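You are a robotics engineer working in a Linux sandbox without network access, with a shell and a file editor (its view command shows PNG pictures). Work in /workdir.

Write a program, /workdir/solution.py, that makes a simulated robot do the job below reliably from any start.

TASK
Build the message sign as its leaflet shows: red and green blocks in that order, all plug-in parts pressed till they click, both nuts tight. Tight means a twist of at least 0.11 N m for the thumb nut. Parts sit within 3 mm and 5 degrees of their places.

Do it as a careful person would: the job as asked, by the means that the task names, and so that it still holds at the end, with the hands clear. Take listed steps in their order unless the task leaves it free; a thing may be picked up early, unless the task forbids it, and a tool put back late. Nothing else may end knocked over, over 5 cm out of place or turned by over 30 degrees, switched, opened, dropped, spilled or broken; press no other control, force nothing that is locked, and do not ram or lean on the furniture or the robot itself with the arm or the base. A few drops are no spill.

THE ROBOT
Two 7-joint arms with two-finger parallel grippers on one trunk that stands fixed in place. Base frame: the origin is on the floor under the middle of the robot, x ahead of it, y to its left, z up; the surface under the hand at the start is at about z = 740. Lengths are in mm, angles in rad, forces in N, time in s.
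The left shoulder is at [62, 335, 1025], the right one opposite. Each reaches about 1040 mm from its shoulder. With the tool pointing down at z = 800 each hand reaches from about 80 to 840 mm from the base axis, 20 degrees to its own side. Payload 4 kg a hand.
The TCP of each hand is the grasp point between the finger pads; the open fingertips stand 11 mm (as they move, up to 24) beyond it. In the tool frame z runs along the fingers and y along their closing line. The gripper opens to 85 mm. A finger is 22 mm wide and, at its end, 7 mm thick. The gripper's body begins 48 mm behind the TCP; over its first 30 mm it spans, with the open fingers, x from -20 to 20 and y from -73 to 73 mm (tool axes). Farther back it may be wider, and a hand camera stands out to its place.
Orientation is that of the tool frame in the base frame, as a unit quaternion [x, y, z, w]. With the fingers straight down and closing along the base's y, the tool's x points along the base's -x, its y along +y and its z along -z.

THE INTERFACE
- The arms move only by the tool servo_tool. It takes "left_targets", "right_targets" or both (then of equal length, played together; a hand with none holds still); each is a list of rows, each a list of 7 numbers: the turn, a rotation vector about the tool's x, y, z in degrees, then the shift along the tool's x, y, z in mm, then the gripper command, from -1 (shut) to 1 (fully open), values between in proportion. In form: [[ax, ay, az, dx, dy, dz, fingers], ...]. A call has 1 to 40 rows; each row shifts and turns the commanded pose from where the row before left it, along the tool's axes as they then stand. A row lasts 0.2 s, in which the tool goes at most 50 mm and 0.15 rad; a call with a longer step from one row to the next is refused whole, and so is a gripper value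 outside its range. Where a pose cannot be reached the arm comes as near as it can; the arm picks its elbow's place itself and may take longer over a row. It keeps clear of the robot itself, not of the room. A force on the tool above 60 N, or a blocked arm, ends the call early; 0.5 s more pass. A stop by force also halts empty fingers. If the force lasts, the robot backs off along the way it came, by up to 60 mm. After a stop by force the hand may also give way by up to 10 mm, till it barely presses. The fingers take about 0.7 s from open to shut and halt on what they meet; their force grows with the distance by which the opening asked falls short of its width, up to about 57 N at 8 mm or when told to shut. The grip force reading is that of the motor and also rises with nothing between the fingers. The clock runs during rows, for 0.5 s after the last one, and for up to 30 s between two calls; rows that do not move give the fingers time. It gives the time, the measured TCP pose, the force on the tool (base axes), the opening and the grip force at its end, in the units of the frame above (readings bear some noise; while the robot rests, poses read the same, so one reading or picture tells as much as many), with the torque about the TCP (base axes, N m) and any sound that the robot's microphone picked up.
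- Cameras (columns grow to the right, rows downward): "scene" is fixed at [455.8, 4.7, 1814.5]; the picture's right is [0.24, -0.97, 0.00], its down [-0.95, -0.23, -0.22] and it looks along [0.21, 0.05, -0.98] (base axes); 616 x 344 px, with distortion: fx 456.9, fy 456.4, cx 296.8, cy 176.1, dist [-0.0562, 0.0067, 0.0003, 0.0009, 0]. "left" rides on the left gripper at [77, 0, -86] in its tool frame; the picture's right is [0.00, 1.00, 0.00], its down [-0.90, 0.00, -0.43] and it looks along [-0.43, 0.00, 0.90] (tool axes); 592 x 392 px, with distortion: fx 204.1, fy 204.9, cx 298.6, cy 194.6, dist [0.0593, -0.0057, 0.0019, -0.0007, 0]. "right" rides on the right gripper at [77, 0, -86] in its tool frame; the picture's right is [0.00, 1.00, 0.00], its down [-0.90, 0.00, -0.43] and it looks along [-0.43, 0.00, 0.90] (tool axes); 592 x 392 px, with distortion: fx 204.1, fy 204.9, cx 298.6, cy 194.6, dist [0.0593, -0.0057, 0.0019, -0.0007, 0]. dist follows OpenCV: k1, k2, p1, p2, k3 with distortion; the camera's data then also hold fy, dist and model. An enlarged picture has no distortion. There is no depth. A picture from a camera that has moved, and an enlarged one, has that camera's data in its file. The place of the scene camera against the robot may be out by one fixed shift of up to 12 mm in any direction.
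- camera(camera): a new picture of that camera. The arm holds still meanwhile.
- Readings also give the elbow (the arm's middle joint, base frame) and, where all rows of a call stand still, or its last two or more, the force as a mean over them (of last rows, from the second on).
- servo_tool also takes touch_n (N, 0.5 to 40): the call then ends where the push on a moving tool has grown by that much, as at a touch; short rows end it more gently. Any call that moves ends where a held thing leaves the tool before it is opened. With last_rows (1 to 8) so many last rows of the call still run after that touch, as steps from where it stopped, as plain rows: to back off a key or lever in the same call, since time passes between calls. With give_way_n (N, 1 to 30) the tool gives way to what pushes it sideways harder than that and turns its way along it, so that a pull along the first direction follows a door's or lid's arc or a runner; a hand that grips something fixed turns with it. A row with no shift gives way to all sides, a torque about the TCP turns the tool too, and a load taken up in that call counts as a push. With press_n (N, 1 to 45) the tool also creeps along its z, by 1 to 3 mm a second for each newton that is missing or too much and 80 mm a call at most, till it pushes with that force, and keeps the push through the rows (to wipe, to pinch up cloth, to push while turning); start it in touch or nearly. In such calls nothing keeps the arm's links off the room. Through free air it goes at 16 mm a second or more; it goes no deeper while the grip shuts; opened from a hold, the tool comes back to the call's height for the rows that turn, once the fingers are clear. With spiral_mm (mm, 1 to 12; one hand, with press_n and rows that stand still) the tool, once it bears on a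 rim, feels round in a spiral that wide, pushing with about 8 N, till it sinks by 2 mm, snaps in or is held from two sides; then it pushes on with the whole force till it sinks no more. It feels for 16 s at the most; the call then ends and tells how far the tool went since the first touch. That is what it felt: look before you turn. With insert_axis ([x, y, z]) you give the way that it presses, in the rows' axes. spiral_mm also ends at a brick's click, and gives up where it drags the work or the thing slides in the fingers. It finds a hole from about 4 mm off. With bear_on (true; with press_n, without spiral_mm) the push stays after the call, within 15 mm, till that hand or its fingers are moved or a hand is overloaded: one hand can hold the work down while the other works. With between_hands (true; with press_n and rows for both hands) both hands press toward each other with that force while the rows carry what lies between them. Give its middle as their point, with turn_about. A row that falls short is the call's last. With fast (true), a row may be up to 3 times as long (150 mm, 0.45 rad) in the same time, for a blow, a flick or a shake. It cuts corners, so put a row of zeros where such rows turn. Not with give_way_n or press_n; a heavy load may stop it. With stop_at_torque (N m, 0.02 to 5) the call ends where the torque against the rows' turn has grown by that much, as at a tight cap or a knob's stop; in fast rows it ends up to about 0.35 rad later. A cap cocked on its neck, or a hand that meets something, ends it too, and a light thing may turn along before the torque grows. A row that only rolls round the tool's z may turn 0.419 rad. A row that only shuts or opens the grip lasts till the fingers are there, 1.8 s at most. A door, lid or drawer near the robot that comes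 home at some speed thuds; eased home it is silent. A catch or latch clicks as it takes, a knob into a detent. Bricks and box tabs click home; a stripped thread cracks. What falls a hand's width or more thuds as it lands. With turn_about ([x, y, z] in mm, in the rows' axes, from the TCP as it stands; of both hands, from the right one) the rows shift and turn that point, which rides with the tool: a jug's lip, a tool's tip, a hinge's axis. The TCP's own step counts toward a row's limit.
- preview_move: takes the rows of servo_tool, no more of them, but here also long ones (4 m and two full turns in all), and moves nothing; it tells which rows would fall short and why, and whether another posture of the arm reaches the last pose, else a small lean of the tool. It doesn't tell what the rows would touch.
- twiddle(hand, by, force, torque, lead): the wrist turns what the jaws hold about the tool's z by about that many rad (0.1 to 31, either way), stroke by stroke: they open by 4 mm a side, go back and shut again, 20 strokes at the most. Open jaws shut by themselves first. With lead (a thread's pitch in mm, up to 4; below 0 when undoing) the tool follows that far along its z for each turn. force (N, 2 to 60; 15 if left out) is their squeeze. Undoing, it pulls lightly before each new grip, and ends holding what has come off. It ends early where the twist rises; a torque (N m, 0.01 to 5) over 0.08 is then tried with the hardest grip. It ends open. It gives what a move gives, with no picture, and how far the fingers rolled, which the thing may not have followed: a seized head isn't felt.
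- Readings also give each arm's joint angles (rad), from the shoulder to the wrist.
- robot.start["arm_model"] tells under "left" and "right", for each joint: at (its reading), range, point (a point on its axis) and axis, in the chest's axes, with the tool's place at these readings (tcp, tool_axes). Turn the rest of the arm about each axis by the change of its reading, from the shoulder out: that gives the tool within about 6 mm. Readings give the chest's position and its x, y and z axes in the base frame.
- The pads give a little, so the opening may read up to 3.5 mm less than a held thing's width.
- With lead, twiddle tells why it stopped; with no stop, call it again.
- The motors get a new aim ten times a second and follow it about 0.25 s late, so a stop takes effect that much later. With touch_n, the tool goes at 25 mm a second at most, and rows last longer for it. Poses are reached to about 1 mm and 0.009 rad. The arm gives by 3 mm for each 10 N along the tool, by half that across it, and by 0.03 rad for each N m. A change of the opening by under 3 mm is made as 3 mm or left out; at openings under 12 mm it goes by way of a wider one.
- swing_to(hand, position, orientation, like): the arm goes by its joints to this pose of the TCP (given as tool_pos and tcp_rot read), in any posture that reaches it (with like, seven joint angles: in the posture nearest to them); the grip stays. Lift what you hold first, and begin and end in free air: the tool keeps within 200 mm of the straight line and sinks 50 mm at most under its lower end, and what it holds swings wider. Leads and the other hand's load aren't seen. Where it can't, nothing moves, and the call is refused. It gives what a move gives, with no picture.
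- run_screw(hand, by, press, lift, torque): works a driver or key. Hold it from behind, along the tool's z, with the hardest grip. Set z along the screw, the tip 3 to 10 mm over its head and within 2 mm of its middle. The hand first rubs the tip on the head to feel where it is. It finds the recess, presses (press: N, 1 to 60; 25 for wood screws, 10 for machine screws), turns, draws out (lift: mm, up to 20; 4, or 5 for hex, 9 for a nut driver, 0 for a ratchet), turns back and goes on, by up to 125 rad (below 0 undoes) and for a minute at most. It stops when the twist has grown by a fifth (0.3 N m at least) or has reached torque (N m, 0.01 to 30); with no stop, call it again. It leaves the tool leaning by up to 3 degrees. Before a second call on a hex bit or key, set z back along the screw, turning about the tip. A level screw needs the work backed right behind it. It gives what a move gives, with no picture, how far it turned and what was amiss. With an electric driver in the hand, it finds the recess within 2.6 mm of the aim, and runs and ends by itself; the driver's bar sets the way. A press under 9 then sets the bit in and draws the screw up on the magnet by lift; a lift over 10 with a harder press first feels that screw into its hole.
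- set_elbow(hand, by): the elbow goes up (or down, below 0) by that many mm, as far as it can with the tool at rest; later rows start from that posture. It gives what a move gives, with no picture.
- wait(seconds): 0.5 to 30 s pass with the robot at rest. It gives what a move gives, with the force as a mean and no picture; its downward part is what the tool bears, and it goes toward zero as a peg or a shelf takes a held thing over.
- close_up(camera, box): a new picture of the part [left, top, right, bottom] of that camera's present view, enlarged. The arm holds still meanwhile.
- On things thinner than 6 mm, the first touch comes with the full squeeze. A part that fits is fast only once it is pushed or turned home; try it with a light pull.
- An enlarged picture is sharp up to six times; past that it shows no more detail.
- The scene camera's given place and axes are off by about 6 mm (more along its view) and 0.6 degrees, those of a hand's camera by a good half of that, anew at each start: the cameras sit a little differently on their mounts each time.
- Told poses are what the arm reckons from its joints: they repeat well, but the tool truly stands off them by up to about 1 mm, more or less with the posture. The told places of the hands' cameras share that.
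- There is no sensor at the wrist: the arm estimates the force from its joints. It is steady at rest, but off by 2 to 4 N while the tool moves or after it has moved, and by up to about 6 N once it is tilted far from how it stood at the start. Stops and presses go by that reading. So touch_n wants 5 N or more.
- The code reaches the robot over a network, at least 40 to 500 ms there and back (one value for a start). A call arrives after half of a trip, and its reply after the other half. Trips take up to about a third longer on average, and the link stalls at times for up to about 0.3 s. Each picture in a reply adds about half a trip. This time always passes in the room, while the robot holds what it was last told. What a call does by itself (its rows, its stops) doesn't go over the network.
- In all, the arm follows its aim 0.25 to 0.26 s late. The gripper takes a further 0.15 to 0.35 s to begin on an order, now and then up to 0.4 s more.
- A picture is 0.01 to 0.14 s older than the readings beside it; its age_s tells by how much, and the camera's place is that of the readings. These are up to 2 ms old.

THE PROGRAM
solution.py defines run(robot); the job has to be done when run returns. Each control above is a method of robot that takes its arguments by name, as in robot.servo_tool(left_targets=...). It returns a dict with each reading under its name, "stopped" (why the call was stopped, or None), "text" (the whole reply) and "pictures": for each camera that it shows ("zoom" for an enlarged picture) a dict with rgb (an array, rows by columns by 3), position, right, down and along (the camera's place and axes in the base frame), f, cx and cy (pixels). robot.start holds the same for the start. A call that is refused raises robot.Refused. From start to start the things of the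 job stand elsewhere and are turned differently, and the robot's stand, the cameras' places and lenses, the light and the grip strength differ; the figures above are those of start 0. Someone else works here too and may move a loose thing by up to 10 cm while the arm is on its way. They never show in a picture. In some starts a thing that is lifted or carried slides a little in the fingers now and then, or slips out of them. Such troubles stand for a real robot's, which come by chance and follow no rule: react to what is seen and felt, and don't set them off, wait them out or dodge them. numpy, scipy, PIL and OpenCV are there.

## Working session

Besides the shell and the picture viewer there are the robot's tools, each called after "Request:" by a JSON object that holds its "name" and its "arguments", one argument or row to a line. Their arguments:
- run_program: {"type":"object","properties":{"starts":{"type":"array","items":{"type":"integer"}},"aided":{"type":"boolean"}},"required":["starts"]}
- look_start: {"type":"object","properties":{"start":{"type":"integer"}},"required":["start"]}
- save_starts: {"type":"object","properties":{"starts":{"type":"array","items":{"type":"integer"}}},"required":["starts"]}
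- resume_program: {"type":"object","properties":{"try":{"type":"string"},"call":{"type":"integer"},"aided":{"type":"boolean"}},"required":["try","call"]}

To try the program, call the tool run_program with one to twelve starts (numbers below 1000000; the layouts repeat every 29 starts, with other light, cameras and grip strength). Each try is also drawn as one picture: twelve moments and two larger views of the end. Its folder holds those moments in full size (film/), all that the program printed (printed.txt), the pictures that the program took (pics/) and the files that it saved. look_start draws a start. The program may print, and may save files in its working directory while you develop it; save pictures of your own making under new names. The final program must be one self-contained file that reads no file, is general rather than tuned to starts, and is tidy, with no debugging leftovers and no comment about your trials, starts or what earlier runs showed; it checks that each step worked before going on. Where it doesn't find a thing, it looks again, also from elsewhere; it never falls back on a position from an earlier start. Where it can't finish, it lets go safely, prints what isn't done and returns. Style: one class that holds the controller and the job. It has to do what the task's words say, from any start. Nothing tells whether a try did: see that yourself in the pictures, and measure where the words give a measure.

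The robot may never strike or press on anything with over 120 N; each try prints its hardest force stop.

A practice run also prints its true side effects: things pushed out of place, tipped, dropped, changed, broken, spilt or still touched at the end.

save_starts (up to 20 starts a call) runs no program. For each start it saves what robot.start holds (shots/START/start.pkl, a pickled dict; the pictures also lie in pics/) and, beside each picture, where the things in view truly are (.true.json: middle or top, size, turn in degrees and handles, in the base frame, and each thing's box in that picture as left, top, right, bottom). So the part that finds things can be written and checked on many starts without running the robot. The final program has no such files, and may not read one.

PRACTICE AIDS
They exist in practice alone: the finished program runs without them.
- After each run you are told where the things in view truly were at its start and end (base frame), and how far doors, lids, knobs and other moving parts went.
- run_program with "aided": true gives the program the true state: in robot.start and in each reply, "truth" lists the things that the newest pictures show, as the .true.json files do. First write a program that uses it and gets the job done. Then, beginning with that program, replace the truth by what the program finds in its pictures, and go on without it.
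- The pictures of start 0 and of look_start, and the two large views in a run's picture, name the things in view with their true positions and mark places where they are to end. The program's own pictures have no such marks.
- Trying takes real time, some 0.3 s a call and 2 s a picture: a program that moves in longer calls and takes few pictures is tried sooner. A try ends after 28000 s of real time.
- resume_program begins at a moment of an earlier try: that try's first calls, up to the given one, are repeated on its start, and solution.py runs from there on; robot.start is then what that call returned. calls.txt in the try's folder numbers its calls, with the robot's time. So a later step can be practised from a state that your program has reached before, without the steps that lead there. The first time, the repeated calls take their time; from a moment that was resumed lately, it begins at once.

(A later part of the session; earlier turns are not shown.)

```bash
cd /workdir && cat p4_plan.py p5_see.py
```

```text
    def cloud(self, *without):
        """Points on top of all that stands on the table."""
        placed = [(thing.kind, thing.pose) for thing in self.things if thing not in without]
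        placed += [(kind, self.seat(kind, x)) for kind, x in self.built]
        return np.vstack([self.unknown] + [apply(pose, TOPS[kind]) for kind, pose in placed])

    def seat(self, kind, x, turned=0.0):
        return self.sign @ level(x, 0, PARTS[kind]["seat"], turned)

    def merit(self, hand, pose, opening, cloud):
        """How well a pose suits a hand: above zero if it is in reach and clear of things."""
        if not self.reaches(hand, pose, 9):
            return -1.0
        room = clearance(cloud, pose, hand_boxes(opening)) - 1
        ease = min(self.slack(hand, pose), 50) / 25 + 1 - abs(self.winding(hand, pose)) / 155
        return min(room, 7) + ease if room > 0 else -1.0

    def best_grasp(self, hand, pose, ways, cloud):
        """The best of some ways (the part's turn, the tool on it, the width to hold) to take a part, or None."""
        plans = [Grasp(self.merit(hand, pose @ spin(yaw) @ tool, width + spare, cloud) - cost - lean_of(tool) / 15,
                       hand, yaw, tool, width, width + spare)
                 for yaw, tool, width in ways for spare, cost in ((14, 0), (8, 0.5))]
        return max((plan for plan in plans if plan.merit > -1), key=lambda plan: plan.merit, default=None)

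    def plan_direct(self, kind, pose, x, cloud):
        """The best grasp with which one hand can both take a part and fit it, and the part's turn in the sign."""
        part, tool, plans = PARTS[kind], grasp_of(kind), []
        for hand in HANDS:
            for turned in (0, 180) if kind != "nut" else range(0, 360, 30):
                fitting = self.seat(kind, x, turned) @ tool
                yaws = (0, 180) if part["period"] else range(0, 360, 15)
                if is_long(kind):
                    yaws = [turned + 180 * (kind != "board" and abs(wrap(yaw_of(pose) - yaw_of(self.sign))) > 90)]
                ease = self.merit(hand, fitting, part["width"] + 8, cloud if is_long(kind) else self.unknown)
                if ease > 0 and self.reaches(hand, fitting, 20) and (kind != "nut" or self.winding(hand, fitting) < 0):
                    grasp = self.best_grasp(hand, pose, [(yaw, tool, part["width"]) for yaw in yaws], cloud)
                    plans += [(grasp.merit + ease, grasp, turned)] if grasp else []
        return max(plans, key=lambda plan: plan[0], default=None)

    def free_places(self, thing, grasp, cloud):
        """Places on the bare mat where a hand can set a small part down, the roomiest first."""
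        spots = level_grid((420, -480), (720, 480), TABLE, 12).reshape(-1, 3)
        room = cKDTree(cloud[:, :2]).query(spots[:, :2])[0] - PARTS[thing.kind]["size"][1] / 2
        yaws = [yaw_of(thing.pose) + grasp.yaw] if thing.kind == "holder" else (0, 90, -90)
        order = np.argsort(np.linalg.norm(spots[:, :2] - (560, 0), axis=1) / 25 - np.minimum(room, 40))
        for spot, yaw in product(spots[order][room[order] > 10], yaws):
            if self.merit(grasp.hand, level(*spot, yaw) @ grasp.tool, grasp.opening, cloud) > 5:
                yield level(*spot, yaw)

    def plan_shift(self, thing, suits):
        """A grasp on a small part, leaning if need be, and a free place for it that suits."""
        kind, cloud = thing.kind, self.cloud(thing)
        length, width, _ = PARTS[kind]["size"]
        tips = 3.5 if kind == "card" else PARTS[kind]["tips"]
        ways = [(yaw, grasp_at(0, tips + 8 * np.sin(np.radians(lean)), across, lean), across)
                for yaw in range(0, 360, 90 if PARTS[kind]["period"] else 30) for lean in (0, 15, 25, 35, 45)
                for across in [length if yaw % 180 else width]]
        grasps = filter(None, (self.best_grasp(hand, thing.pose, ways, cloud) for hand in HANDS))
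        for grasp in sorted(grasps, key=lambda grasp: -grasp.merit):
            for place in self.free_places(thing, grasp, cloud):
                if suits(place @ spin(-grasp.yaw), cloud):
                    return grasp, place
        return None

    def plan_plate(self, cloud):
        """The nearest place for the plate where every seat is in easy reach and that leaves room to pull far parts
        nearer: the grasp (None if it can stay), the place, and the space that it needs."""
        plate, tool, pulls = self.plate, grasp_of("plate"), []
        loose = [thing for thing in self.things if thing.kind in SMALL]
        for thing in self.things:
            rest = PARTS[thing.kind]["lies"] and self.nearest("rest", thing.pose, self.things)
            if rest and not self.reaches(*self.outer_grasp(thing)):
                pull = self.plan_pull(thing, rest, self.cloud(thing, rest, plate, *loose))
                pulls += pull[-1] if pull else []
        seats = ((STUD, HANDS), (19, HANDS), (-19, HANDS), (-STUD, HANDS), (70, ["left"]), (-70, ["right"]))
        sign = np.vstack([TOPS[kind] + PARTS[kind]["seat"] * UP for kind in ("plate", "bezel")])

        def suits(pose, room, slack, space):
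            return (all(max(self.slack(hand, pose @ frame((x, 0, 35), DOWN)) for hand in hands) > slack for x, hands in seats)
                    and clearance(cloud, pose, SWEEP["plate"]) > room
                    and all(clearance(apply(pose, sign), *step) > room / 2 for step in space))

        if suits(plate.pose, 10, 30, pulls):
            return None, plate.pose, []
        shifts = sorted(product(range(0, -200, -10), range(-120, 121, 15)), key=np.linalg.norm)
        for demands, shift, yaw in product(((24, 40, pulls), (12, 30, pulls), (12, 50, []), (12, 30, [])), shifts, (90, 84, 96)):
            place = level(*(plate.pose[:2, 3] + shift), TABLE, yaw)
            if suits(place, *demands):
                for hand, end in (("left", 0), ("right", 180), ("left", 180), ("right", 0)):
                    grasp = self.best_grasp(hand, plate.pose, [(end, tool, 58)], cloud)
                    if grasp and self.merit(hand, place @ spin(end) @ tool, grasp.opening, cloud) > 0:
                        return grasp, place, [(place, SWEEP["plate"]), (place @ spin(end) @ tool, hand_boxes(72))]
        return None

    def outer_grasp(self, thing):
        """The hand on a long part's side of the sign, and the tool's pose on the part's outer half."""
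        left = thing.pose[1, 3] > self.plate.pose[1, 3]
        return HANDS[not left], thing.pose @ spin(180 * (left != (thing.pose[1, 0] > 0))) @ grasp_of(thing.kind)

    def rail_grasps(self, rest):
        """Ways to hold a rest by the near end of a rail, which stands out from under the part on it."""
        near = rest.pose @ spin(-90 if np.sin(np.radians(yaw_of(rest.pose))) > 0 else 90)
        for lean in (15, 22, 30):
            tilt = np.radians(lean)
            for y in (-RAIL, RAIL):
                tool = level(0, y, 0) @ grasp_at(-28.5 - 11 * np.cos(tilt), 1.5 + 11 * np.sin(tilt), 10, lean)
                for hand in HANDS:
                    if self.reaches(hand, near @ tool):
                        yield hand, np.linalg.inv(rest.pose) @ near @ tool

    def plan_pull(self, thing, rest, cloud):
        """The shortest pull on a rest, first aside and then nearer, that lets a hand take its part: the hand, its
        grasp, the corners of the way and the space that it needs."""
        taker, take = self.outer_grasp(thing)
        shifts = sorted(product(range(0, -160, -6), range(-90, 91, 15), [0]), key=np.linalg.norm)
        for room, shift in product((6, 3), np.array(shifts)):
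            path = [rest.pose, shifted(rest.pose, shift * (0, 1, 0)), shifted(rest.pose, shift)]
            way = [first + share * (second - first) for first, second in zip(path, path[1:])
                   for share in (0.25, 0.5, 0.75, 1) if distance(first, second)]
            space = [(shifted(take, shift), hand_boxes(68))] + [(pose, SWEEP["rest"]) for pose in way[::-1]]
            if self.reaches(taker, shifted(take, shift), 20) and all(clearance(cloud, *step) > room for step in space):
                for hand, tool in self.rail_grasps(rest):
                    holds = [(pose @ tool, hand_boxes(24)) for pose in (rest.pose, *way)]
                    if all(clearance(cloud, *step) > 4 and self.reaches(hand, step[0]) for step in holds):
                        return hand, tool, path, space + holds
        return None

    def scan(self):
        """Views of the whole table from above; each scan is taken from a little elsewhere."""
        x, y = ((625, 0), (570, -60), (610, 50))[self.surveys % 3]
        self.surveys += 1
        views = []
        for hand, yaw, places in (("right", 90, (-450, -280, -110, 20)), ("left", -90, (380, 210, 40))):
            for place in places:
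                self.travel(hand, tool_pose((x, place + y, 1000), yaw, leaning(0, 8)))
                views.append(dict(self.shoot(hand, box=(0.12, 0, 0.88, 0.77)), hand=hand))
        return views

    def take_stock(self, views, wanted):
        """Lists the wanted parts that the views show, and notes what else stands on the table."""
        views = [dict(view, pose=view["told"] @ self.fix[view["hand"]]) for view in views]
        maps = table_maps(views)
        things = [thing for thing in self.things if thing in self.pulled or thing.kind == "rest" and "board" not in wanted]
        taken = footprint("plate", self.sign, 4) if self.built else np.zeros(GRID.shape[:2], bool)
        for kind in ("surround", "plate", "board", "bezel", "window"):
            pose = find_long(kind, views, taken) if kind in wanted else None
            if pose is not None:
                things.append(Thing(kind, pose))
                taken |= footprint(kind, pose, 4)
                if PARTS[kind]["lies"] and not self.nearest("rest", pose, things):
                    things.append(Thing("rest", shifted(pose, -14 * UP)))
        for kind in SMALL:
            likeness = maps[kind] * ~taken
            for place in self.doubtful:
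                likeness[np.linalg.norm(GRID[..., :2] - place, axis=2) < 25] *= 0.5
            for place, _ in zip(peaks(likeness), range(wanted.count(kind) or kind == "holder")):
                things.append(Thing(kind, level(*place, TABLE)))
                if PARTS[kind]["period"]:
                    above = min(views, key=lambda view: np.linalg.norm(view["pose"][:2, 3] - place))
                    things[-1].pose = search(OUTLINES[kind], [above], things[-1].pose, (14, 14), range(0, 180, 6), 1.0)[0]
                taken |= np.linalg.norm(GRID[..., :2] - place, axis=2) < SMALL[kind][0] + 4
        known = morph(taken, cv2.MORPH_DILATE, 11)
        for thing in things:
            known |= footprint(thing.kind, thing.pose, 14)
        self.things, self.unknown = things, unknown_things(maps, known)
        self.plate = next((thing for thing in things if thing.kind == "plate"), self.plate)
        print('stock',[(t.kind,*t.pose[:2,3].round().astype(int).tolist(),round(yaw_of(t.pose))) for t in things]) #DBG
        return maps

    @staticmethod
    def nearest(kind, pose, things):
        near = [thing for thing in things if thing.kind == kind and distance(thing.pose, pose) < 60]
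        return min(near, key=lambda thing: distance(thing.pose, pose), default=None)

    def read_leaflet(self, maps):
        """The order of the blocks, read from the leaflet that stands behind the parts."""
        back = self.unknown[self.unknown[:, 2] > TABLE + 15]
        paper = back[at_cells(maps["paper"], back) > 0.5]
        middle = np.median(paper[:, 1]) if len(paper) else 0.0
        foot = back[np.abs(back[:, 1] - middle) < 120, 0].min(initial=1000)
        for aside, span in ((-50, 340), (60, 300), (-140, 280), (0, 420)):
            hand = "left" if middle + aside > 0 else "right"
            point = np.array((foot + 40, middle + aside, TABLE + 45))
            self.travel(hand, self.viewpoint(hand, point, span, 180, 8, leaning(0, 55)))
            view = self.shoot(hand, box=(0.18, 0, 0.82, 0.62))
            order = read_strip(view, view["f"] / span)
            if order:
                return order
        raise Trouble("the leaflet could not be read")

    def is_free(self, hand, pose, cloud):
        surveyed = GRID[0, 0, 1] + 75 < pose[1, 3] < GRID[0, -1, 1] - 75
        return surveyed and self.reaches(hand, pose) and clearance(cloud, pose, hand_boxes(85)) > 15

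    def calibration_poses(self, hand, block):
        """Poses that show a block from all sides, leaning more where they are out of reach."""
        top, cloud, poses = block.pose[:3, 3] + 14 * UP, self.cloud(), []
        ahead = self.outward(hand, top)
        for roll, span, tilt, lean in CALIBRATION:
            options = [self.viewpoint(hand, top, span, 180 + ahead + roll, tilt, leaning(ahead, lean + more))
                       for more in (0, 8, 16, 24)]
            poses += [pose for pose in options if self.is_free(hand, pose, cloud)][:1]
        return poses

    def calibration_cost(self, hand, block):
        """Low for a block that can be seen from many sides and lies at a middling reach."""
        slack = self.slack(hand, block.pose @ grasp_of(block.kind))
        return abs(slack - 170) / 500 - len(self.calibration_poses(hand, block))

    def calibrate(self, hand, block):
        """Finds how the camera sits on its hand from views of one block from all sides."""
        part, views, marks, guess = PARTS[block.kind], [], [], block.pose
        dots = around((0, 0, 14), 17)
        for pose in self.calibration_poses(hand, block):
            self.travel(hand, pose)
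            view = self.shoot(hand, around(guess[:3, 3] + 14 * UP, 38))
            rough, _ = search(part, [view], guess, (18, 18), np.arange(0, 90, 3), 0.5)
            rough = level(*rough[:3, 3], yaw_of(guess) + wrap(yaw_of(rough) - yaw_of(guess), 90))
            pose, agree, _ = fit(part, [view], rough, (3, 3, 3, 2, 2, 3), spans=(1.0, 0.6, 0.4))
            if agree > 0.7:
                guess = guess if views else level(*pose[:2, 3], TABLE, yaw_of(pose))
                views.append(view)
                marks.append(project(view, apply(pose, dots)))
        if len(views) < 6:
            print('calib few',len(views)) #DBG
            return False

        def misses(x):
            fix, place = frame(x[:3], turn(x[3:6])), level(x[6], x[7], TABLE, x[8])
            return np.concatenate([(project(dict(view, pose=view["told"] @ fix), apply(place, dots)) - mark).ravel()
                                   * distance(view["told"], place) / view["f"]
                                   for view, mark in zip(views, marks)] + [x[:3] / 30, x[3:6] / 4])

        best = least_squares(misses, [0] * 6 + [*guess[:2, 3], yaw_of(guess)], loss="soft_l1", f_scale=0.3)
        print('calib',hand,len(views),best.x.round(2),np.abs(best.fun).max().round(2),best.fun.std().round(2)) #DBG
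        if np.percentile(np.abs(best.fun), 90) > 0.8:
            return False
        self.fix[hand] = frame(best.x[:3], turn(best.x[3:6]))
        return True

    def viewpoints(self, kind, pose):
        """Free poses from which a part shows well, each from another side. A block is seen across a corner."""
        top, cloud, options = pose[:3, 3] + PARTS[kind]["size"][2] * UP, self.cloud(), []
        block = kind in BLOCKS
        for hand in HANDS:
            ahead = self.outward(hand, top)
            for lean, roll, tilt in product((0, 15, 30, 45), range(-120, 121, 15), (15, 34) if block else (15,)):
                tool = self.viewpoint(hand, top, 270 if is_long(kind) else 185, 180 + ahead + roll, tilt, leaning(ahead, lean))
                eye = (tool @ self.mount[hand])[:3, 3] - top
                side = np.degrees(np.arctan2(eye[1], eye[0]))
                slant = np.degrees(np.arccos(eye[2] / np.linalg.norm(eye)))
                cost = abs(slant - (36 if block else 12)) + lean / 8 + abs(roll) / 30 + distance(tool, self.aim[hand]) / 60
                if block:
                    cost += abs(wrap(side - yaw_of(pose) - 45, 90))
                if is_long(kind):
                    cost += abs(wrap(180 + ahead + roll - yaw_of(pose) - 90, 180)) / 2
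                options.append((cost, side, hand, tool))
        used = []
        for _, side, hand, tool in sorted(options, key=lambda option: option[0]):
            if len(used) < 3 and all(abs(wrap(side - other)) > 50 for other in used) and self.is_free(hand, tool, cloud):
                used.append(side)
                yield hand, tool

    def inspect(self, thing):
        """Looks closely at a part where it was last seen, and corrects its pose."""
        kind = thing.kind
        for hand, tool in self.viewpoints(kind, thing.pose):
            self.travel(hand, tool, 85)
            view = self.shoot(hand, apply(thing.pose, corners(kind, 32)))
            pose, shows = locate(kind, view, thing.pose, 24, 6 if is_long(kind) else PARTS[kind]["period"] / 2)
            if shows > SHOWS:
                thing.pose = pose
                if kind == "board" and locate(kind, view, pose @ spin(180), 3, 0)[1] > shows + 0.03:
                    thing.pose = pose @ spin(180)
                if kind not in BLOCKS:
                    return
                labelled = by_label(view, pose)
                if labelled is not None:
                    thing.pose = labelled
                    return
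        self.doubtful.append(thing.pose[:2, 3])
        raise Trouble(f"the {NAMES[kind]} is not where it was seen")

    def sign_model(self):
        """The edges that the sign shows as it now stands."""
        kinds = [kind for kind, _ in self.built]
        top = next((kind for kind in ("bezel", "surround", "board") if kind in kinds), "plate")
        part = PARTS[top]
        edges = edges_in((1, 0, -1), outline(0, 0, 24, 344, 58, 24)) if top == "surround" else part["edges"]
        edges = edges + part["seat"] * np.eye(9)[2]
        for kind, x in self.built:
            if top == "board" and not is_long(kind):
                own = PARTS[kind]["edges"][::7] + (x, 0, PARTS[kind]["seat"], *[0] * 6)
                edges = np.vstack([edges[np.abs(edges[:, 0] - x) > PARTS[kind]["size"][0] / 2], own])
        return dict(part, edges=edges, size=(*part["size"][:2], part["seat"] + part["size"][2]))

    def refit_sign(self, view):
        """Corrects the sign's pose from a view, and tells whether it was there."""
        boxes = [body(kind, shifted(self.seat(kind, x), -UP)) for kind, x in self.built if not is_long(kind)]
        guess, views = level(*self.sign[:2, 3], TABLE, yaw_of(self.sign)), [dict(view, boxes=view["boxes"] + boxes)]
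        near = fit(self.sign_model(), views, guess, (2, 2, 0.3, 0.1, 0.1, 0.3))
        far = fit(self.sign_model(), views, guess, (5, 5, 0.3, 0.1, 0.1, 1), spans=(5, 2.5, 1, 0.5))
        sign, agree, left = far if far[1] > near[1] + 0.1 else near
        print('  sign',round(agree,2),sign[:3,3].round(2),round(yaw_of(sign),2),left[:3].round(2)) #DBG
        if agree > 0.5:
            self.sign = sign
        return agree > 0.5

    def find_sign(self, hand):
        """Looks for the sign all round the place where it was."""
        kind = next((kind for kind in ("bezel", "surround") if (kind, 0) in self.built), "plate")
        outer = dict(PARTS[kind], edges=PARTS[kind]["edges"][:len(outline(0, 0, 0, 344, 58))])
        last = level(*self.sign[:2, 3], TABLE, yaw_of(self.sign))
        for aside in (0, 60, -60):
            spot = self.viewpoint(hand, last[:3, 3] + (0, aside, 0), 330, 180, 0, leaning(0, 15))
            self.travel(hand, self.raised(hand, spot, 0))
            view = self.shoot(hand, apply(last, corners("plate", 130)))
            pose, shows = locate(kind, view, shifted(last, UP * PARTS[kind]["seat"]), 115, 20, outer)
            self.sign = level(*pose[:2, 3], TABLE, yaw_of(pose))
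            if shows > 0.3 and self.refit_sign(view):
                return
        self.sign = last
        raise Trouble("the sign is not where it was")

    def note_hold(self, hand):
        """Measures how a part sits in the fingers while it still lies on the table, where its height is known."""
        kind, guess = self.held[hand].kind, self.measured(hand) @ self.hold[hand]
        view = self.shoot(hand, apply(guess, corners(kind, 12)))
        guess = view["tool"] @ self.hold[hand]
        pose, agree, _ = fit(PARTS[kind], [view], guess, (1.5, 0.5, 0.1, 0.2, 0.2, 0.5 if PARTS[kind]["period"] else 0.01))
        ch=np.linalg.inv(guess) @ pose; print('  taken',round(agree,2),ch[:3,3].round(2),turn_of(ch[:3,:3]).round(2)) #DBG
        if agree > 0.4:
            self.hold[hand] = np.linalg.inv(view["tool"]) @ pose
        self.taken = self.hold[hand]

    def sight(self, hand, x):
        """Measures in one picture how far the part has slid in the fingers and where the sign stands."""
        kind = self.held[hand].kind
        part, pose = PARTS[kind], self.measured(hand) @ self.hold[hand]
        goal = corners("plate", 8) if is_long(kind) else around((x, 0, 18), 60)
        view = self.shoot(hand, np.vstack([apply(pose, corners(kind, 12)), apply(self.sign, goal)]))
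        doubt = (1, 0.5, 1, 0.5, 1, 0.4) if is_long(kind) else (0.2, 0.3, 2, 0.5, 0.7, 0.5 if part["period"] else 0.01)
        guess = view["tool"] @ self.taken
        fits = [(slid, *fit(part, [view], shifted(guess, -slid * UP), doubt)) for slid in (0, 3, 6, 9)]
        _, pose, agree, _ = max(fits, key=lambda found: found[2] - found[0] / 100)
        ch=np.linalg.inv(guess) @ pose; print('  held',round(agree,2),ch[:3,3].round(2),turn_of(ch[:3,:3]).round(2),[round(f[2],2) for f in fits]) #DBG
        if agree < (0.75 if kind in BLOCKS else 0.4):
            raise Trouble(f"the {NAMES[kind]} has shifted in the fingers")
        self.hold[hand] = np.linalg.inv(view["tool"]) @ pose
        found = self.refit_sign(dict(view, boxes=view["boxes"] + [body(kind, pose)]))
        if found and kind == "nut":
            self.sign = shifted(self.sign, stud_offset(view, self.seat(kind, x)[:3, 3]))
        return found

    def check(self, hand, kind, x):
        """Makes sure in a picture that a part sits in its place. A long part lies level at the height of its seat
        only with both studs through it, and so it also shows where the sign now stands."""
        yaw = 180 if is_long(kind) else yaw_and_lean(self.aim[hand])[0]
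        for attempt, (span, tilt) in enumerate(((170, 25), (200, 10), (150, 32))):
            if attempt and not is_long(kind):
                self.find_sign(hand)
            seat = self.seat(kind, x)
            spot = self.viewpoint(hand, seat[:3, 3], span + 80 * is_long(kind), yaw, tilt, leaning(0, 15 * is_long(kind)))
            self.travel(hand, self.raised(hand, spot, 0), 85)
            view = self.shoot(hand, apply(seat, corners(kind, 30)))
            if attempt and is_long(kind):
                seat = locate(kind, view, seat, 14, 5)[0]
            pose, agree, _ = fit(PARTS[kind], [view], seat, (2, 2, 2, 1, 1, 2), spans=(3, 2, 1, 0.5))
            miss = np.linalg.inv(seat) @ pose
            print('  CHECK',kind,round(agree,2),miss[:3,3].round(2),turn_of(miss[:3,:3]).round(2)) #DBG
            if agree > 0.5 and np.linalg.norm(miss[:3, 3]) < 3:
                if is_long(kind):
                    self.sign = level(*pose[:2, 3], TABLE, yaw_of(pose))
                return
        raise Trouble(f"the {NAMES[kind]} does not show in its place")
```

```bash
cd /workdir && cat p6_job.py
```

```text
    def pick(self, thing, grasp):
        """Takes a part up, after a last look at it from the hand."""
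        kind, hand, tool = thing.kind, grasp.hand, spin(grasp.yaw) @ grasp.tool
        hover = thing.pose @ tool @ frame((0, 0, -130 if is_long(kind) else -65))
        self.travel(hand, self.raised(hand, hover, 0), grasp.opening)
        pose, shows = locate(kind, self.shoot(hand, apply(thing.pose, corners(kind, 20))), thing.pose, 8, 3)
        if shows < SHOWS:
            raise Trouble(f"the {NAMES[kind]} is no longer there")
        thing.pose, goal = pose, pose @ tool
        self.move(hand, self.raised(hand, goal, goal[2, 3] + 22))
        self.move(hand, goal, step=5, touch_n=10)
        actual = np.linalg.inv(pose @ spin(grasp.yaw)) @ self.measured(hand)
        print('pick',kind,hand,round(grasp.merit,1),round(lean_of(tool)),(actual-grasp.tool)[:3,3].round(1),self.now['stopped']) #DBG
        if distance(actual, grasp.tool) > 3 or not -4.5 < self.grip(hand, 0) - grasp.width < 2:
            self.let_go(hand, grasp.opening)
            raise Trouble(f"the fingers missed the {NAMES[kind]}")
        self.things.remove(thing)
        self.held[hand], self.grasp, self.gap = thing, grasp, self.now[hand + "_finger_gap"]
        self.hold[hand] = np.linalg.inv(frame(actual[:3, 3] * (1, 0, 1), grasp.tool[:3, :3]))
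        self.note_hold(hand)
        self.move(hand, self.raised(hand, goal, goal[2, 3] + 22), step=12)

    def carry(self, hand, pose):
        """Takes the held part to a pose, and makes sure that it is still held."""
        self.travel(hand, pose @ np.linalg.inv(self.hold[hand]))
        if abs(self.now[hand + "_finger_gap"] - self.gap) > 3:
            raise Trouble(f"the {NAMES[self.held[hand].kind]} slipped")

    def let_go(self, hand, opening):
        self.grip(hand, opening)
        self.held.pop(hand, None)
        self.rise(hand, self.aim[hand][2, 3] + 30)

    def put_down(self, place, new=True):
        """Sets the held part down, with its gripped sides as in the place given. At a new place it has to come to
        lie on the table itself."""
        hand = self.grasp.hand
        thing, goal = self.held[hand], place @ np.linalg.inv(self.hold[hand])
        self.carry(hand, shifted(place, 25 * UP))
        for push in (5, 8):
            self.move(hand, shifted(goal, -6 * UP), step=3, touch_n=push)
            landed = (self.measured(hand) - goal)[2, 3] < 3.5 and angle(self.measured(hand), goal) < 2
            print('  put',thing.kind,(self.measured(hand) - goal)[2, 3].round(1),round(angle(self.measured(hand), goal),1)) #DBG
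            if landed:
                break
        if new and not landed:
            raise Trouble(f"something lies where the {NAMES[thing.kind]} is to go")
        self.move(hand, shifted(self.aim[hand], UP))
        thing.pose = place @ spin(-self.grasp.yaw)
        self.things.append(thing)
        self.let_go(hand, self.gap + 10)

    def shift(self, thing, suits):
        """Sets a small part down at a place that suits."""
        self.inspect(thing)
        plan = self.plan_shift(thing, suits)
        if not plan:
            raise Trouble(f"the {NAMES[thing.kind]} cannot be taken where it lies")
        grasp, place = plan
        self.pick(thing, grasp)
        if thing.kind == "holder":
            self.borrowed = self.borrowed or (grasp, thing.pose)
        self.put_down(place)

    def with_room(self, planner, *without):
        """The planner's plan, for which small parts are moved out of its way if there is none without that."""
        small = [thing for thing in self.things if thing.kind in SMALL and (thing.kind != "holder" or self.built)]
        plan = planner(self.cloud(*without))
        if not plan:
            plan = planner(self.cloud(*without, *small))
            if not plan:
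                raise Trouble("there is no room to work")

            def room(kind, pose):
                return min([clearance(apply(pose, TOPS[kind]), *step) for step in plan[-1]], default=30)

            for thing in small:
                if room(thing.kind, thing.pose) < 8:
                    self.shift(thing, lambda pose, _: room(thing.kind, pose) > 25)
        return plan

    def drag(self, rest, hand, tool, path):
        """Slides a rest over the table through some poses by the end of a rail."""
        self.travel(hand, rest.pose @ tool @ frame((0, 0, -110)), 24)
        view = self.shoot(hand, apply(rest.pose, corners("rest", 25)))
        view["boxes"] += [body(thing.kind, thing.pose) for thing in self.things if PARTS[thing.kind]["lies"]]
        pose, shows = locate("rest", view, rest.pose, 14, 6)
        if shows < 0.3:
            raise Trouble("the rest is no longer there")
        rest.pose = pose
        self.move(hand, pose @ tool @ frame((0, 0, -25)))
        arrived = self.move(hand, pose @ tool, step=4, touch_n=8)
        print('drag',hand,arrived,(self.measured(hand)-pose@tool)[:3,3].round(1)) #DBG
        gripped = distance(self.measured(hand), pose @ tool) < 3 and 5 < self.grip(hand, 0) < 13
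        if gripped:
            self.move(hand, *(corner @ tool for corner in path), step=4, touch_n=15)
            print('   ',self.now['stopped'],self.now[hand+'_finger_gap'],self.now[hand+'_ft_force']) #DBG
            moved = self.measured(hand) @ np.linalg.inv(tool)
            rest.pose = level(*moved[:2, 3], TABLE, yaw_of(moved))
        self.grip(hand, 24)
        self.move(hand, self.aim[hand] @ frame((0, 0, -30)))
        if not gripped:
            raise Trouble("the fingers missed the rest")

    def pull_nearer(self, thing):
        rest, self.pulled_for = self.nearest("rest", thing.pose, self.things), thing.kind
        if not rest:
            raise Trouble(f"the {NAMES[thing.kind]} is out of reach")
        hand, tool, path, _ = self.with_room(lambda cloud: self.plan_pull(thing, rest, cloud), thing, rest)
        self.pulled.setdefault(rest, (hand, tool, path[1::-1]))
        on_rest = np.linalg.inv(rest.pose) @ thing.pose
        self.drag(rest, hand, tool, path[1:])
        thing.pose = rest.pose @ on_rest

    def tidy(self):
        """Brings back a rest that was pulled nearer, and the holder if it was in the way of that."""
        for rest, (hand, tool, path) in list(self.pulled.items()):
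            if distance(rest.pose, path[-1]) > 25 or self.borrowed:
                self.drag(rest, hand, tool, path)
            del self.pulled[rest]
        if self.borrowed:
            (grasp, home), holder = self.borrowed, self.choose("holder")
            self.inspect(holder)
            holder.pose = level(*holder.pose[:3, 3], yaw_of(home) + wrap(yaw_of(holder.pose) - yaw_of(home), 90))
            self.pick(holder, grasp)
            self.put_down(home @ spin(grasp.yaw))
            self.borrowed = None

    def choose(self, kind, rank=lambda thing: 0):
        thing = max((thing for thing in self.things if thing.kind == kind), key=rank, default=None)
        if not thing:
            raise Trouble(f"no {NAMES[kind]} is in sight")
        return thing

    def fetch(self, kind, x):
        """Takes up a part for a seat, having brought it nearer if need be. Returns the hand and the part's turn."""

        def plan(thing):
            return self.plan_direct(kind, thing.pose, x, self.cloud(thing))

        def rank(thing):
            return (plan(thing) or [0])[0] - abs(thing.pose[1, 3] - self.seat(kind, x)[1, 3]) / 100

        for _ in range(4):
            thing = self.choose(kind, rank)
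            if is_long(kind) or plan(thing):
                self.inspect(thing)
            if plan(thing):
                _, grasp, turned = plan(thing)
                self.pick(thing, grasp)
                return grasp.hand, turned
            if is_long(kind):
                self.pull_nearer(thing)
            else:
                self.shift(thing, lambda pose, cloud: self.plan_direct(kind, pose, x, cloud))
        raise Trouble(f"the {NAMES[kind]} cannot be brought within reach")

    def lower(self, hand, x, turned, aside):
        """Lines the held part up over its seat and lowers it. Tells whether it has entered."""
        kind = self.held[hand].kind
        clear = PARTS[kind]["clear"]
        hover = (-20, 0, 42) if kind != "nut" else (-30, 0, 25)
        if is_long(kind):
            hover = (0, 78 * np.sign(np.sin(np.radians(yaw_of(self.sign) + turned))), clear + 8)
        self.carry(hand, self.seat(kind, x, turned) @ frame(hover))
        if not self.sight(hand, x):
            self.find_sign(hand)
            return False
        home = self.seat(kind, x) @ level(*aside, 0, turned) @ np.linalg.inv(self.hold[hand])
        home = shifted(home @ self.hold[hand] @ level(*TEST.pop(0)) @ np.linalg.inv(self.hold[hand]),0) if TEST and is_long(kind) else home #DBG
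        self.move(hand, shifted(home, (clear + 14) * UP))
        self.settle(hand, shifted(home, clear * UP))
        return self.slide_on(hand, home) if is_long(kind) else self.feel_in(hand, home)

    def slide_on(self, hand, home):
        """Lowers a long part over both studs. Where it sticks, it is swayed about its lower end and along its
        length, and pushed on."""
        kind = self.held[hand].kind
        entered = PARTS[kind]["entered"]
        for push, sway in ((9, 0.7), (16, 1.2), (16, 0.7), (16, 0)):
            self.move(hand, shifted(home, (entered - 2.5) * UP), step=3, touch_n=push, in_touch=True)
            holes = apply(self.measured(hand) @ self.hold[hand], [(-STUD, 0, 0), (STUD, 0, 0)])
            heights = holes[:, 2] - self.seat(kind, 0)[2, 3]
            print('lower',kind,hand,(self.measured(hand)-home)[:3,3].round(2),bool(self.now['stopped']),False,'ends',heights.round(1),np.round(self.now[hand+'_torque'],2),self.now[hand+'_ft_force']) #DBG
            if heights.max() < entered + 3.5:
                return True
            if sway:
                pivot = level(*holes[heights.argmin()], yaw_of(self.sign))
                lever = np.linalg.inv(pivot) @ shifted(self.aim[hand], -2.5 * UP)
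                path = np.array(((0, 0), (0, 1), (3, 0), (0, -1), (-3, 0), (0, 1), (0, 0))) * sway
                self.move(hand, *(pivot @ level(along, 0, 0, yaw) @ lever for along, yaw in path), step=0.6, in_touch=True)
        return False

    def feel_in(self, hand, home):
        """Lowers a small part into its opening; if it stops on the rim, it feels for the opening in a spiral."""
        entered = PARTS[self.held[hand].kind]["entered"]
        self.move(hand, shifted(home, -UP), step=3, touch_n=6)
        for spirals in range(3):
            if spirals:
                self.move(hand, rest=3, press_n=8, spiral_mm=2.5)
            print('lower',self.held[hand].kind,hand,(self.measured(hand)-home)[:3,3].round(2),bool(self.now['stopped']),'snap' in self.heard, self.now['stopped'] if spirals else '') #DBG
            if (self.measured(hand) - home)[2, 3] < entered + 0.6 * spirals or "snap" in self.heard:
                return True
        return False

    def lay_plate(self):
        self.inspect(self.choose("plate"))
        grasp, place, _ = self.with_room(self.plan_plate, self.plate)
        if grasp:
            self.pick(self.plate, grasp)
            self.put_down(place @ spin(grasp.yaw))
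            self.inspect(self.plate)
        self.things.remove(self.plate)
        self.sign = self.plate.pose

    def press_home(self, hand):
        """Presses the held part harder and harder till it clicks, then eases off. Tells whether it clicked.
        The arm bends askew under load, so the aim yields to the sideways force to keep the push straight."""
        clicked, start = "snap" in self.heard, self.aim[hand]
        for force in (12, 22, 33, 45, 45, None, None, None):
            if clicked or not force and self.now["stopped"]:
                break
            straight = shifted(self.aim[hand], np.multiply(self.now[hand + "_ft_force"], (GIVE, GIVE, 0)))
            if force:
                self.move(hand, straight, rest=5, press_n=force)
            else:
                self.move(hand, shifted(straight, -2.5 * UP), rest=3, in_touch=True)
            clicked = "snap" in self.heard
            print('  press',force,clicked,self.now[hand+'_ft_force'][2],self.now[hand+'_ft_force'][:2],(self.measured(hand)-start)[:3,3].round(1)) #DBG
        self.move(hand, shifted(start, (self.aim[hand] - start)[2, 3] * UP), rest=5, press_n=2)
        return clicked or "snap" in self.heard

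    def tighten(self, hand):
        """Starts the held nut on its thread under a light push, then turns it down till the twist has risen to a
        safe margin above tight. Tells whether it has."""
        nut, tool = self.aim[hand] @ self.hold[hand], np.linalg.inv(self.hold[hand])
        self.move(hand, *(nut @ spin(-yaw) @ tool for yaw in range(30, 151, 30)), press_n=5)
        print('  thread',(self.measured(hand) @ self.hold[hand])[2,3].round(2)-780,self.now[hand+'_ft_force'],notes(self.heard)) #DBG
        for _ in range(5):
            self.now = self.robot.twiddle(hand=hand, by=31, lead=PITCH, torque=TWIST)
            self.aim[hand] = self.measured(hand)
            self.touched.update(HANDS)
            print('  tw',self.measured(hand)[:3,3],self.now[hand+'_ft_force'],notes(self.now['text'])[1:]) #DBG
            if "nothing" in self.now["text"] or "torque asked for" in self.now["text"]:
                break
        return "torque asked for" in self.now["text"]

    def install(self, kind, x):
        """Fits a part: a long one over the studs, a nut on its stud, and any other into the board."""
        hand, turned = self.fetch(kind, x)
        away = np.array((-0.3 * (kind in BLOCKS), 0))
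        for aside in away + RETRIES:
            if self.lower(hand, x, turned, aside) and (kind not in PLUG_IN or self.press_home(hand)):
                break
            self.move(hand, shifted(self.aim[hand], 15 * UP), step=4)
        else:
            raise Trouble(f"the {NAMES[kind]} does not go in")
        loose = kind == "nut" and not self.tighten(hand)
        self.let_go(hand, PARTS[kind]["width"] + 10)
        if loose:
            raise Trouble("the thumb nut does not get tight")
        if kind not in PLUG_IN:
            self.check(hand, kind, x)

    def empty_hands(self):
        """Puts a part that is still held back where it was taken from."""
        for hand, thing in list(self.held.items()):
            self.gap = self.grip(hand, 0)
            if self.gap < 3:
                self.let_go(hand, 85)
            else:
                self.put_down(thing.pose @ spin(self.grasp.yaw), new=False)

    def prepare(self):
        """Surveys the table, reads the leaflet, lists the steps of the build and calibrates both cameras."""
        for hand in ("right", "left"):
            self.park(hand)
        views = self.scan()
        order = self.read_leaflet(self.take_stock(views, [*NAMES]))
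        print("Blocks from left to right:", ", ".join(order))
        self.steps = [("plate", 0), ("board", 0), *zip(order, SLOTS), ("buzzer", END_SLOT), ("card", -END_SLOT),
                      ("surround", 0), ("window", 0), ("bezel", 0), ("nut", STUD), ("nut", -STUD)]
        self.take_stock(views, self.wanted())
        for hand in ("right", "left"):
            blocks = sorted((thing for thing in self.things if thing.kind in BLOCKS),
                            key=lambda block: self.calibration_cost(hand, block))
            if not any(self.calibrate(hand, block) for block in blocks[:4]):
                raise Trouble(f"the {hand} camera could not be calibrated")
        self.take_stock(views, self.wanted())

    def wanted(self):
        return [kind for kind, _ in self.steps[len(self.built):]]

    def next_step(self):
        kind, x = self.steps[len(self.built)]
        self.snapshot(self.steps[len(self.built):]) #DBG
        if kind == "plate":
            self.lay_plate()
        else:
            if self.pulled_for != kind:
                self.tidy()
            self.install(kind, x)
        self.built.append((kind, x))

    def look_again(self):
        self.empty_hands()
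        self.take_stock(self.scan(), self.wanted())

    def persist(self, action, remedy=None):
        """Tries an action a few times, with a remedy after each trouble. Tells whether it worked."""
        for attempt in range(ATTEMPTS):
            try:
                if attempt and remedy:
                    remedy()
                action()
                return True
            except (Trouble, self.robot.Refused) as trouble:
                print(f"Trouble: {trouble}.")
        return False

    def run(self):
        working = self.persist(self.prepare)
        while working and self.wanted():
            working = self.persist(self.next_step, self.look_again)
        self.persist(self.empty_hands)
        for hand in HANDS:
            self.park(hand)
        undone = ", ".join(NAMES[kind] for kind in self.wanted()) or "the whole sign"
        print("The sign is built." if working else f"Stopped. Not fitted: {undone}.")

    def snapshot(self, left): #DBG
        import pickle; print('== step',left[0][0],round(left[0][1]),'t',round(self.now['clock']),'call',self.robot.count) #DBG
        pickle.dump(({k:v for k,v in self.__dict__.items() if k not in('prepare','borrowed','grasp','robot','now','things','plate','pulled','held')},[(t.kind,t.pose,self.pulled.get(t)) for t in self.things],self.plate.pose,left),open(f'state_{self.robot.count}.pkl','wb')) #DBG


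import builtins #DBG
def print(*a,**k): #DBG
    with open('log.txt','a') as f: builtins.print(*a,**k,file=f) #DBG
    if str(a[0]).startswith(('Trouble','Stopped','The sign','SHORT','refused')): builtins.print(*a,**k) #DBG
class Counted: #DBG
    def __init__(s,r): s.r=r; s.count=0 #DBG
    def __getattr__(s,k): #DBG
        v=getattr(s.r,k) #DBG
        if k in('start','Refused'): return v #DBG
        def f(**a): s.count+=1; return v(**a) #DBG
        return f #DBG
def run(robot):
    np.set_printoptions(suppress=True,precision=2,linewidth=170); robot=Counted(robot) #DBG
    if RESUME: return resume(robot) #DBG
    Job(robot).run()
RESUME=None;TEST=[] #DBG
def resume(robot): #DBG
    import pickle,base64; d,things,plate,left=pickle.loads(base64.b64decode(RESUME)); j=Job.__new__(Job); j.__dict__.update(d); j.robot=robot; j.now=robot.start; j.held={}; j.pulled={}; j.borrowed=None; j.pulled_for=None #DBG
    j.things=[Thing(k,p) for k,p,_ in things]; j.pulled={t:q[2] for t,q in zip(j.things,things) if q[2]}; j.plate=next((t for t in j.things if t.kind=='plate'),Thing('plate',plate)) #DBG
    j.steps=j.built+left[:STEPS]; j.prepare=lambda: None; j.run() #DBG
```

```bash
cd /workdir && ls runs | tail -40 && grep -h "lower \(bezel\|window\|surround\|board\)" runs/048_*/log.txt runs/043_*/log.txt | cut -c1-150 | awk '{print}' | sort -k2,2 -s | head -150
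```

```text
034_start67
034_start69
034_start71
034_start74
034_start75
034_start76
034_start77
034_start78
035_start0
036_start76
037_start76
038_start76
039_start76
040_start76
041_start76
042_start76
043_start101
043_start102
043_start103
043_start104
043_start105
043_start106
043_start107
043_start108
043_start109
043_start110
044_start105
045_start105
046_start105
047_start105
048_start103
048_start109
048_start111
048_start112
048_start113
048_start114
048_start115
048_start116
048_start117
048_start118
lower bezel right [-0.92 -0.17 14.8 ] True False ends [16.3 14.2] [ 0.09  0.08 -0.04] [0.2, -1.2, -0.2]
lower bezel right [-0.42 -0.47  8.2 ] False False ends [10.3  7.4] [-0.45  0.15  0.17] [-1.9, -1.6, 6.1]
lower bezel right [0.78 0.13 6.5 ] False False ends [7.  6.3] [-0.04  0.23  0.26] [0.0, -2.3, 6.1]
lower bezel right [-0.07  0.26  2.11] False False ends [2.4 2. ] [-0.23 -0.12 -0.04] [-0.2, 0.6, -1.3]
lower bezel right [ 0.12 -0.38  2.62] False False ends [2.4 2.7] [-0.17 -0.25  0.23] [0.1, -0.4, -0.6]
lower bezel right [ 0.68 -0.35  2.99] False False ends [3.4 2.8] [-0.31 -0.09  0.16] [1.8, 1.3, 0.3]
lower bezel right [0.08 0.12 3.02] False False ends [2.5 3.2] [-0.04 -0.08  0.45] [-0.3, -1.1, -1.6]
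lower bezel right [ 0.34 -0.03  3.07] False False ends [3.6 2.9] [-0.37  0.08  0.1 ] [0.4, 1.8, 0.3]
lower bezel right [ 0.14 -0.01  3.11] False False ends [3.7 2.9] [0.07 0.06 0.28] [0.9, -0.6, -1.7]
lower bezel right [0.27 0.61 2.71] False False ends [2.8 2.7] [0.   0.19 0.17] [1.1, 0.3, 0.4]
lower bezel right [ 0.22 -0.44  2.83] False False ends [4.  2.4] [ 0.32 -0.17  0.12] [-2.7, -3.2, 1.2]
lower bezel right [-0.17 -0.23  3.16] False False ends [2.9 3.3] [ 0.04  0.08 -0.07] [1.0, 0.5, -0.8]
lower bezel right [-0.33  0.13  3.29] False False ends [2.9 3.4] [ 0.04 -0.09  0.11] [-1.2, 2.5, -1.1]
lower bezel right [-0.54  0.47  3.51] False False ends [2.8 3.8] [-0.12 -0.2   0.21] [-1.8, 0.7, -1.5]
lower bezel right [1.07 0.85 4.18] False False ends [6.7 3.2] [-0.22 -0.16 -0.13] [1.9, 2.8, 3.1]
lower bezel right [ 0.14 -0.15  2.88] False False ends [2.7 2.9] [ 0.11 -0.2  -0.12] [-1.1, -1.3, -3.0]
lower bezel right [-0.08  0.32  3.84] False False ends [6. 3.] [0.38 0.09 0.13] [-0.3, -1.0, 1.8]
lower bezel right [0.63 0.46 3.48] False False ends [3.3 3.5] [ 0.32 -0.19  0.18] [1.0, 0.6, -0.5]
lower board right [ 0.07 -0.28  0.79] False False ends [1.2 0.6] [ 0.26  0.05 -0.22] [0.6, 0.3, -0.1]
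lower board right [-0.28  0.48  0.56] False False ends [0.6 0.6] [-0.3   0.12 -0.08] [-0.3, 0.4, -1.2]
lower board left [-0.34 -0.62  2.96] False False ends [4.3 2.4] [ 0.27 -0.26  0.08] [-2.2, -1.6, 5.2]
lower board left [0.06 0.06 0.84] False False ends [1.  0.8] [ 0.25 -0.09  0.03] [-0.1, -1.3, -2.0]
lower board left [ 0.23 -0.26  0.39] False False ends [-0.2  0.6] [-0.35  0.24  0.1 ] [1.5, 2.0, 1.0]
lower board left [ 0.17 -0.28  1.17] False False ends [1.  1.2] [ 0.04 -0.1   0.06] [-0.2, -0.2, -0.6]
lower board left [0.29 0.2  1.59] False False ends [1.7 1.5] [-0.15  0.19  0.05] [1.8, 1.0, -0.7]
lower board left [0.67 0.07 0.93] False False ends [0.5 1.1] [-0.41  0.25 -0.16] [-0.4, 3.5, -0.9]
lower board left [0.58 0.08 0.96] False False ends [0.4 1.2] [ 0.07 -0.14  0.3 ] [-0.6, -0.9, -0.3]
lower board left [-0.07 -0.02  0.62] False False ends [0.9 0.5] [-0.13 -0.01  0.1 ] [-0.5, -0.6, -2.1]
lower board right [ 0.93 -0.73 35.33] True False ends [36.2 35. ] [0.12 0.08 0.09] [0.0, -0.3, 2.4]
lower board right [ 0.53 -0.73  0.73] False False ends [0.1 1. ] [ 0.25 -0.48  0.09] [-1.9, -2.1, 1.3]
lower board right [-0.   -0.02  0.95] False False ends [1.3 0.8] [ 0.25 -0.01 -0.16] [-0.3, -0.2, -0.3]
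lower board left [-0.15  0.13  0.38] False False ends [0.2 0.5] [-0.29  0.1  -0.09] [1.0, -0.4, 0.0]
lower board left [-0.58 -0.34  0.26] False False ends [0.2 0.3] [-0.38  0.22  0.12] [0.2, 1.1, -1.3]
lower board right [0.11 0.25 1.56] False False ends [1.7 1.5] [ 0.23 -0.16 -0.07] [-1.3, 0.9, 0.8]
lower board left [-0.12  0.39  0.48] False False ends [0.5 0.5] [-0.05  0.01  0.14] [0.8, -0.2, -1.8]
lower board left [ 0.28 -0.03  0.78] False False ends [0.8 0.8] [-0.46 -0.08 -0.17] [-0.9, 3.9, 0.1]
lower board right [-0.47  0.06  0.38] False False ends [1.1 0.1] [ 0.    0.01 -0.02] [-0.8, -0.2, 0.0]
lower board right [0.14 0.6  0.53] False False ends [0.8 0.4] [-0.05 -0.08  0.34] [-0.6, 1.3, 0.4]
lower surround right [-0.18 -0.52  0.66] False False ends [2.2 0.1] [-0.32  0.05 -0.14] [0.2, 0.3, 0.7]
lower surround right [0.2  0.04 0.61] False False ends [0.9 0.5] [ 0.2  -0.16 -0.11] [-0.7, -1.3, -0.4]
lower surround right [ 0.11 -0.16  1.27] False False ends [1.5 1.2] [-0.18 -0.29  0.06] [-1.2, 0.3, 0.9]
lower surround left [0.44 0.15 1.14] False False ends [2.6 0.6] [-0.49  0.08  0.02] [2.9, 2.2, 1.2]
lower surround right [0.14 0.39 0.73] False False ends [0.3 0.9] [-0.3  -0.2   0.37] [-0.8, 1.3, -1.6]
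lower surround right [-0.05  0.2  21.71] True False ends [20.2 22.3] [-0.1   0.    0.03] [-0.1, 1.1, -1.2]
lower surround right [0.05 0.4  1.41] False False ends [2.2 1.1] [-0.25  0.04  0.09] [-0.1, 0.9, 0.6]
lower surround right [0.75 0.76 1.31] False False ends [1.8 1.1] [0.21 0.24 0.3 ] [2.7, 0.7, 0.0]
lower surround right [0.03 0.77 1.23] False False ends [2.2 0.9] [0.01 0.   0.1 ] [0.4, 3.7, 0.5]
lower surround right [-0.18 -0.47  0.88] False False ends [1.2 0.8] [ 0.23 -0.23  0.24] [-1.5, -0.3, 1.8]
lower surround right [-0.46  0.25 23.09] True False ends [23.3 23. ] [ 0.02 -0.04  0.03] [0.4, -0.2, -1.5]
lower surround right [-0.16  0.15  1.89] False False ends [1.7 2. ] [ 0.03  0.23 -0.09] [1.1, 0.2, -0.8]
lower surround right [-0.18  0.05  0.94] False False ends [1.2 0.9] [ 0.13 -0.26  0.07] [-1.9, 1.1, -0.7]
lower surround left [-0.15  0.49 14.89] True False ends [16.  14.4] [-0.43  0.2   0.07] [0.2, 2.8, 0.9]
lower surround left [0.05 0.19 0.89] False False ends [1.1 0.8] [-0.24 -0.05  0.02] [-3.6, 3.5, 1.0]
lower surround right [0.5  0.81 0.87] False False ends [0.6 1. ] [ 0.11 -0.21  0.  ] [1.5, 2.2, 0.2]
lower surround right [-0.16 -0.57  1.22] False False ends [1.6 1.1] [ 0.1  -0.34  0.06] [-0.9, -2.1, -0.6]
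lower surround right [ 0.16  0.88 14.37] True False ends [14.3 14.4] [ 0.17 -0.07  0.06] [0.0, 0.7, -0.6]
lower surround right [-0.04  0.28  1.97] False False ends [2.5 1.8] [-0.07  0.02 -0.01] [-1.5, 1.5, 0.6]
lower surround right [0.28 0.49 1.37] False False ends [1.3 1.4] [ 0.28 -0.15  0.15] [0.4, 0.4, 0.2]
lower window left [0.33 0.28 3.73] False False ends [4.2 3.6] [ 0.16 -0.18  0.03] [-1.0, -1.2, -1.1]
lower window left [-0.21  0.58  3.47] False False ends [3.2 3.5] [-0.01 -0.1  -0.15] [-0.1, 1.1, -2.3]
lower window left [ 0.48 -0.11  3.95] False False ends [4.5 3.8] [ 0.   -0.32  0.05] [-1.7, -0.4, 0.0]
lower window left [0.54 0.1  5.28] False False ends [4.1 5.7] [-0.01  0.04  0.15] [3.4, 0.8, 2.1]
lower window left [-0.21  0.66  3.23] False False ends [3.8 3. ] [-0.11  0.04  0.12] [0.4, 0.1, -1.8]
lower window left [-0.28  0.13  3.31] False False ends [2.4 3.7] [-0.26  0.02 -0.05] [0.2, 0.8, 0.5]
lower window left [0.35 0.9  4.  ] False False ends [4. 4.] [ 0.12 -0.11  0.13] [1.2, 0.6, -1.0]
lower window left [0.2  0.38 4.25] False False ends [4.2 4.3] [ 0.27  0.22 -0.01] [0.4, 0.8, 2.4]
lower window left [-0.32 -0.29  4.86] False False ends [5.4 4.7] [-0.32  0.06  0.43] [1.4, 0.8, 0.3]
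lower window left [-0.27 -0.24  3.76] False False ends [2.7 4.2] [ 0.07 -0.05 -0.07] [-0.2, -0.8, 0.7]
lower window left [0.13 0.06 3.76] False False ends [4.1 3.6] [-0.05  0.16 -0.13] [0.3, -0.5, 0.1]
lower window left [-0.33  0.84  3.92] False False ends [3.3 4.1] [-0.17  0.02  0.24] [0.2, 1.6, -0.7]
lower window left [0.27 0.03 4.07] False False ends [4.7 3.8] [0.24 0.11 0.35] [0.4, -1.3, 0.4]
lower window left [-0.08 -0.49  3.63] False False ends [4.2 3.4] [ 0.02 -0.11  0.15] [1.0, -1.9, -0.5]
lower window left [-0.44  0.16  4.2 ] False False ends [4.2 4.2] [-0.33  0.13  0.02] [1.0, 2.6, 1.1]
lower window left [0.87 0.33 4.88] False False ends [4.1 5.2] [ 0.24  0.25 -0.41] [3.1, 1.3, 0.4]
```

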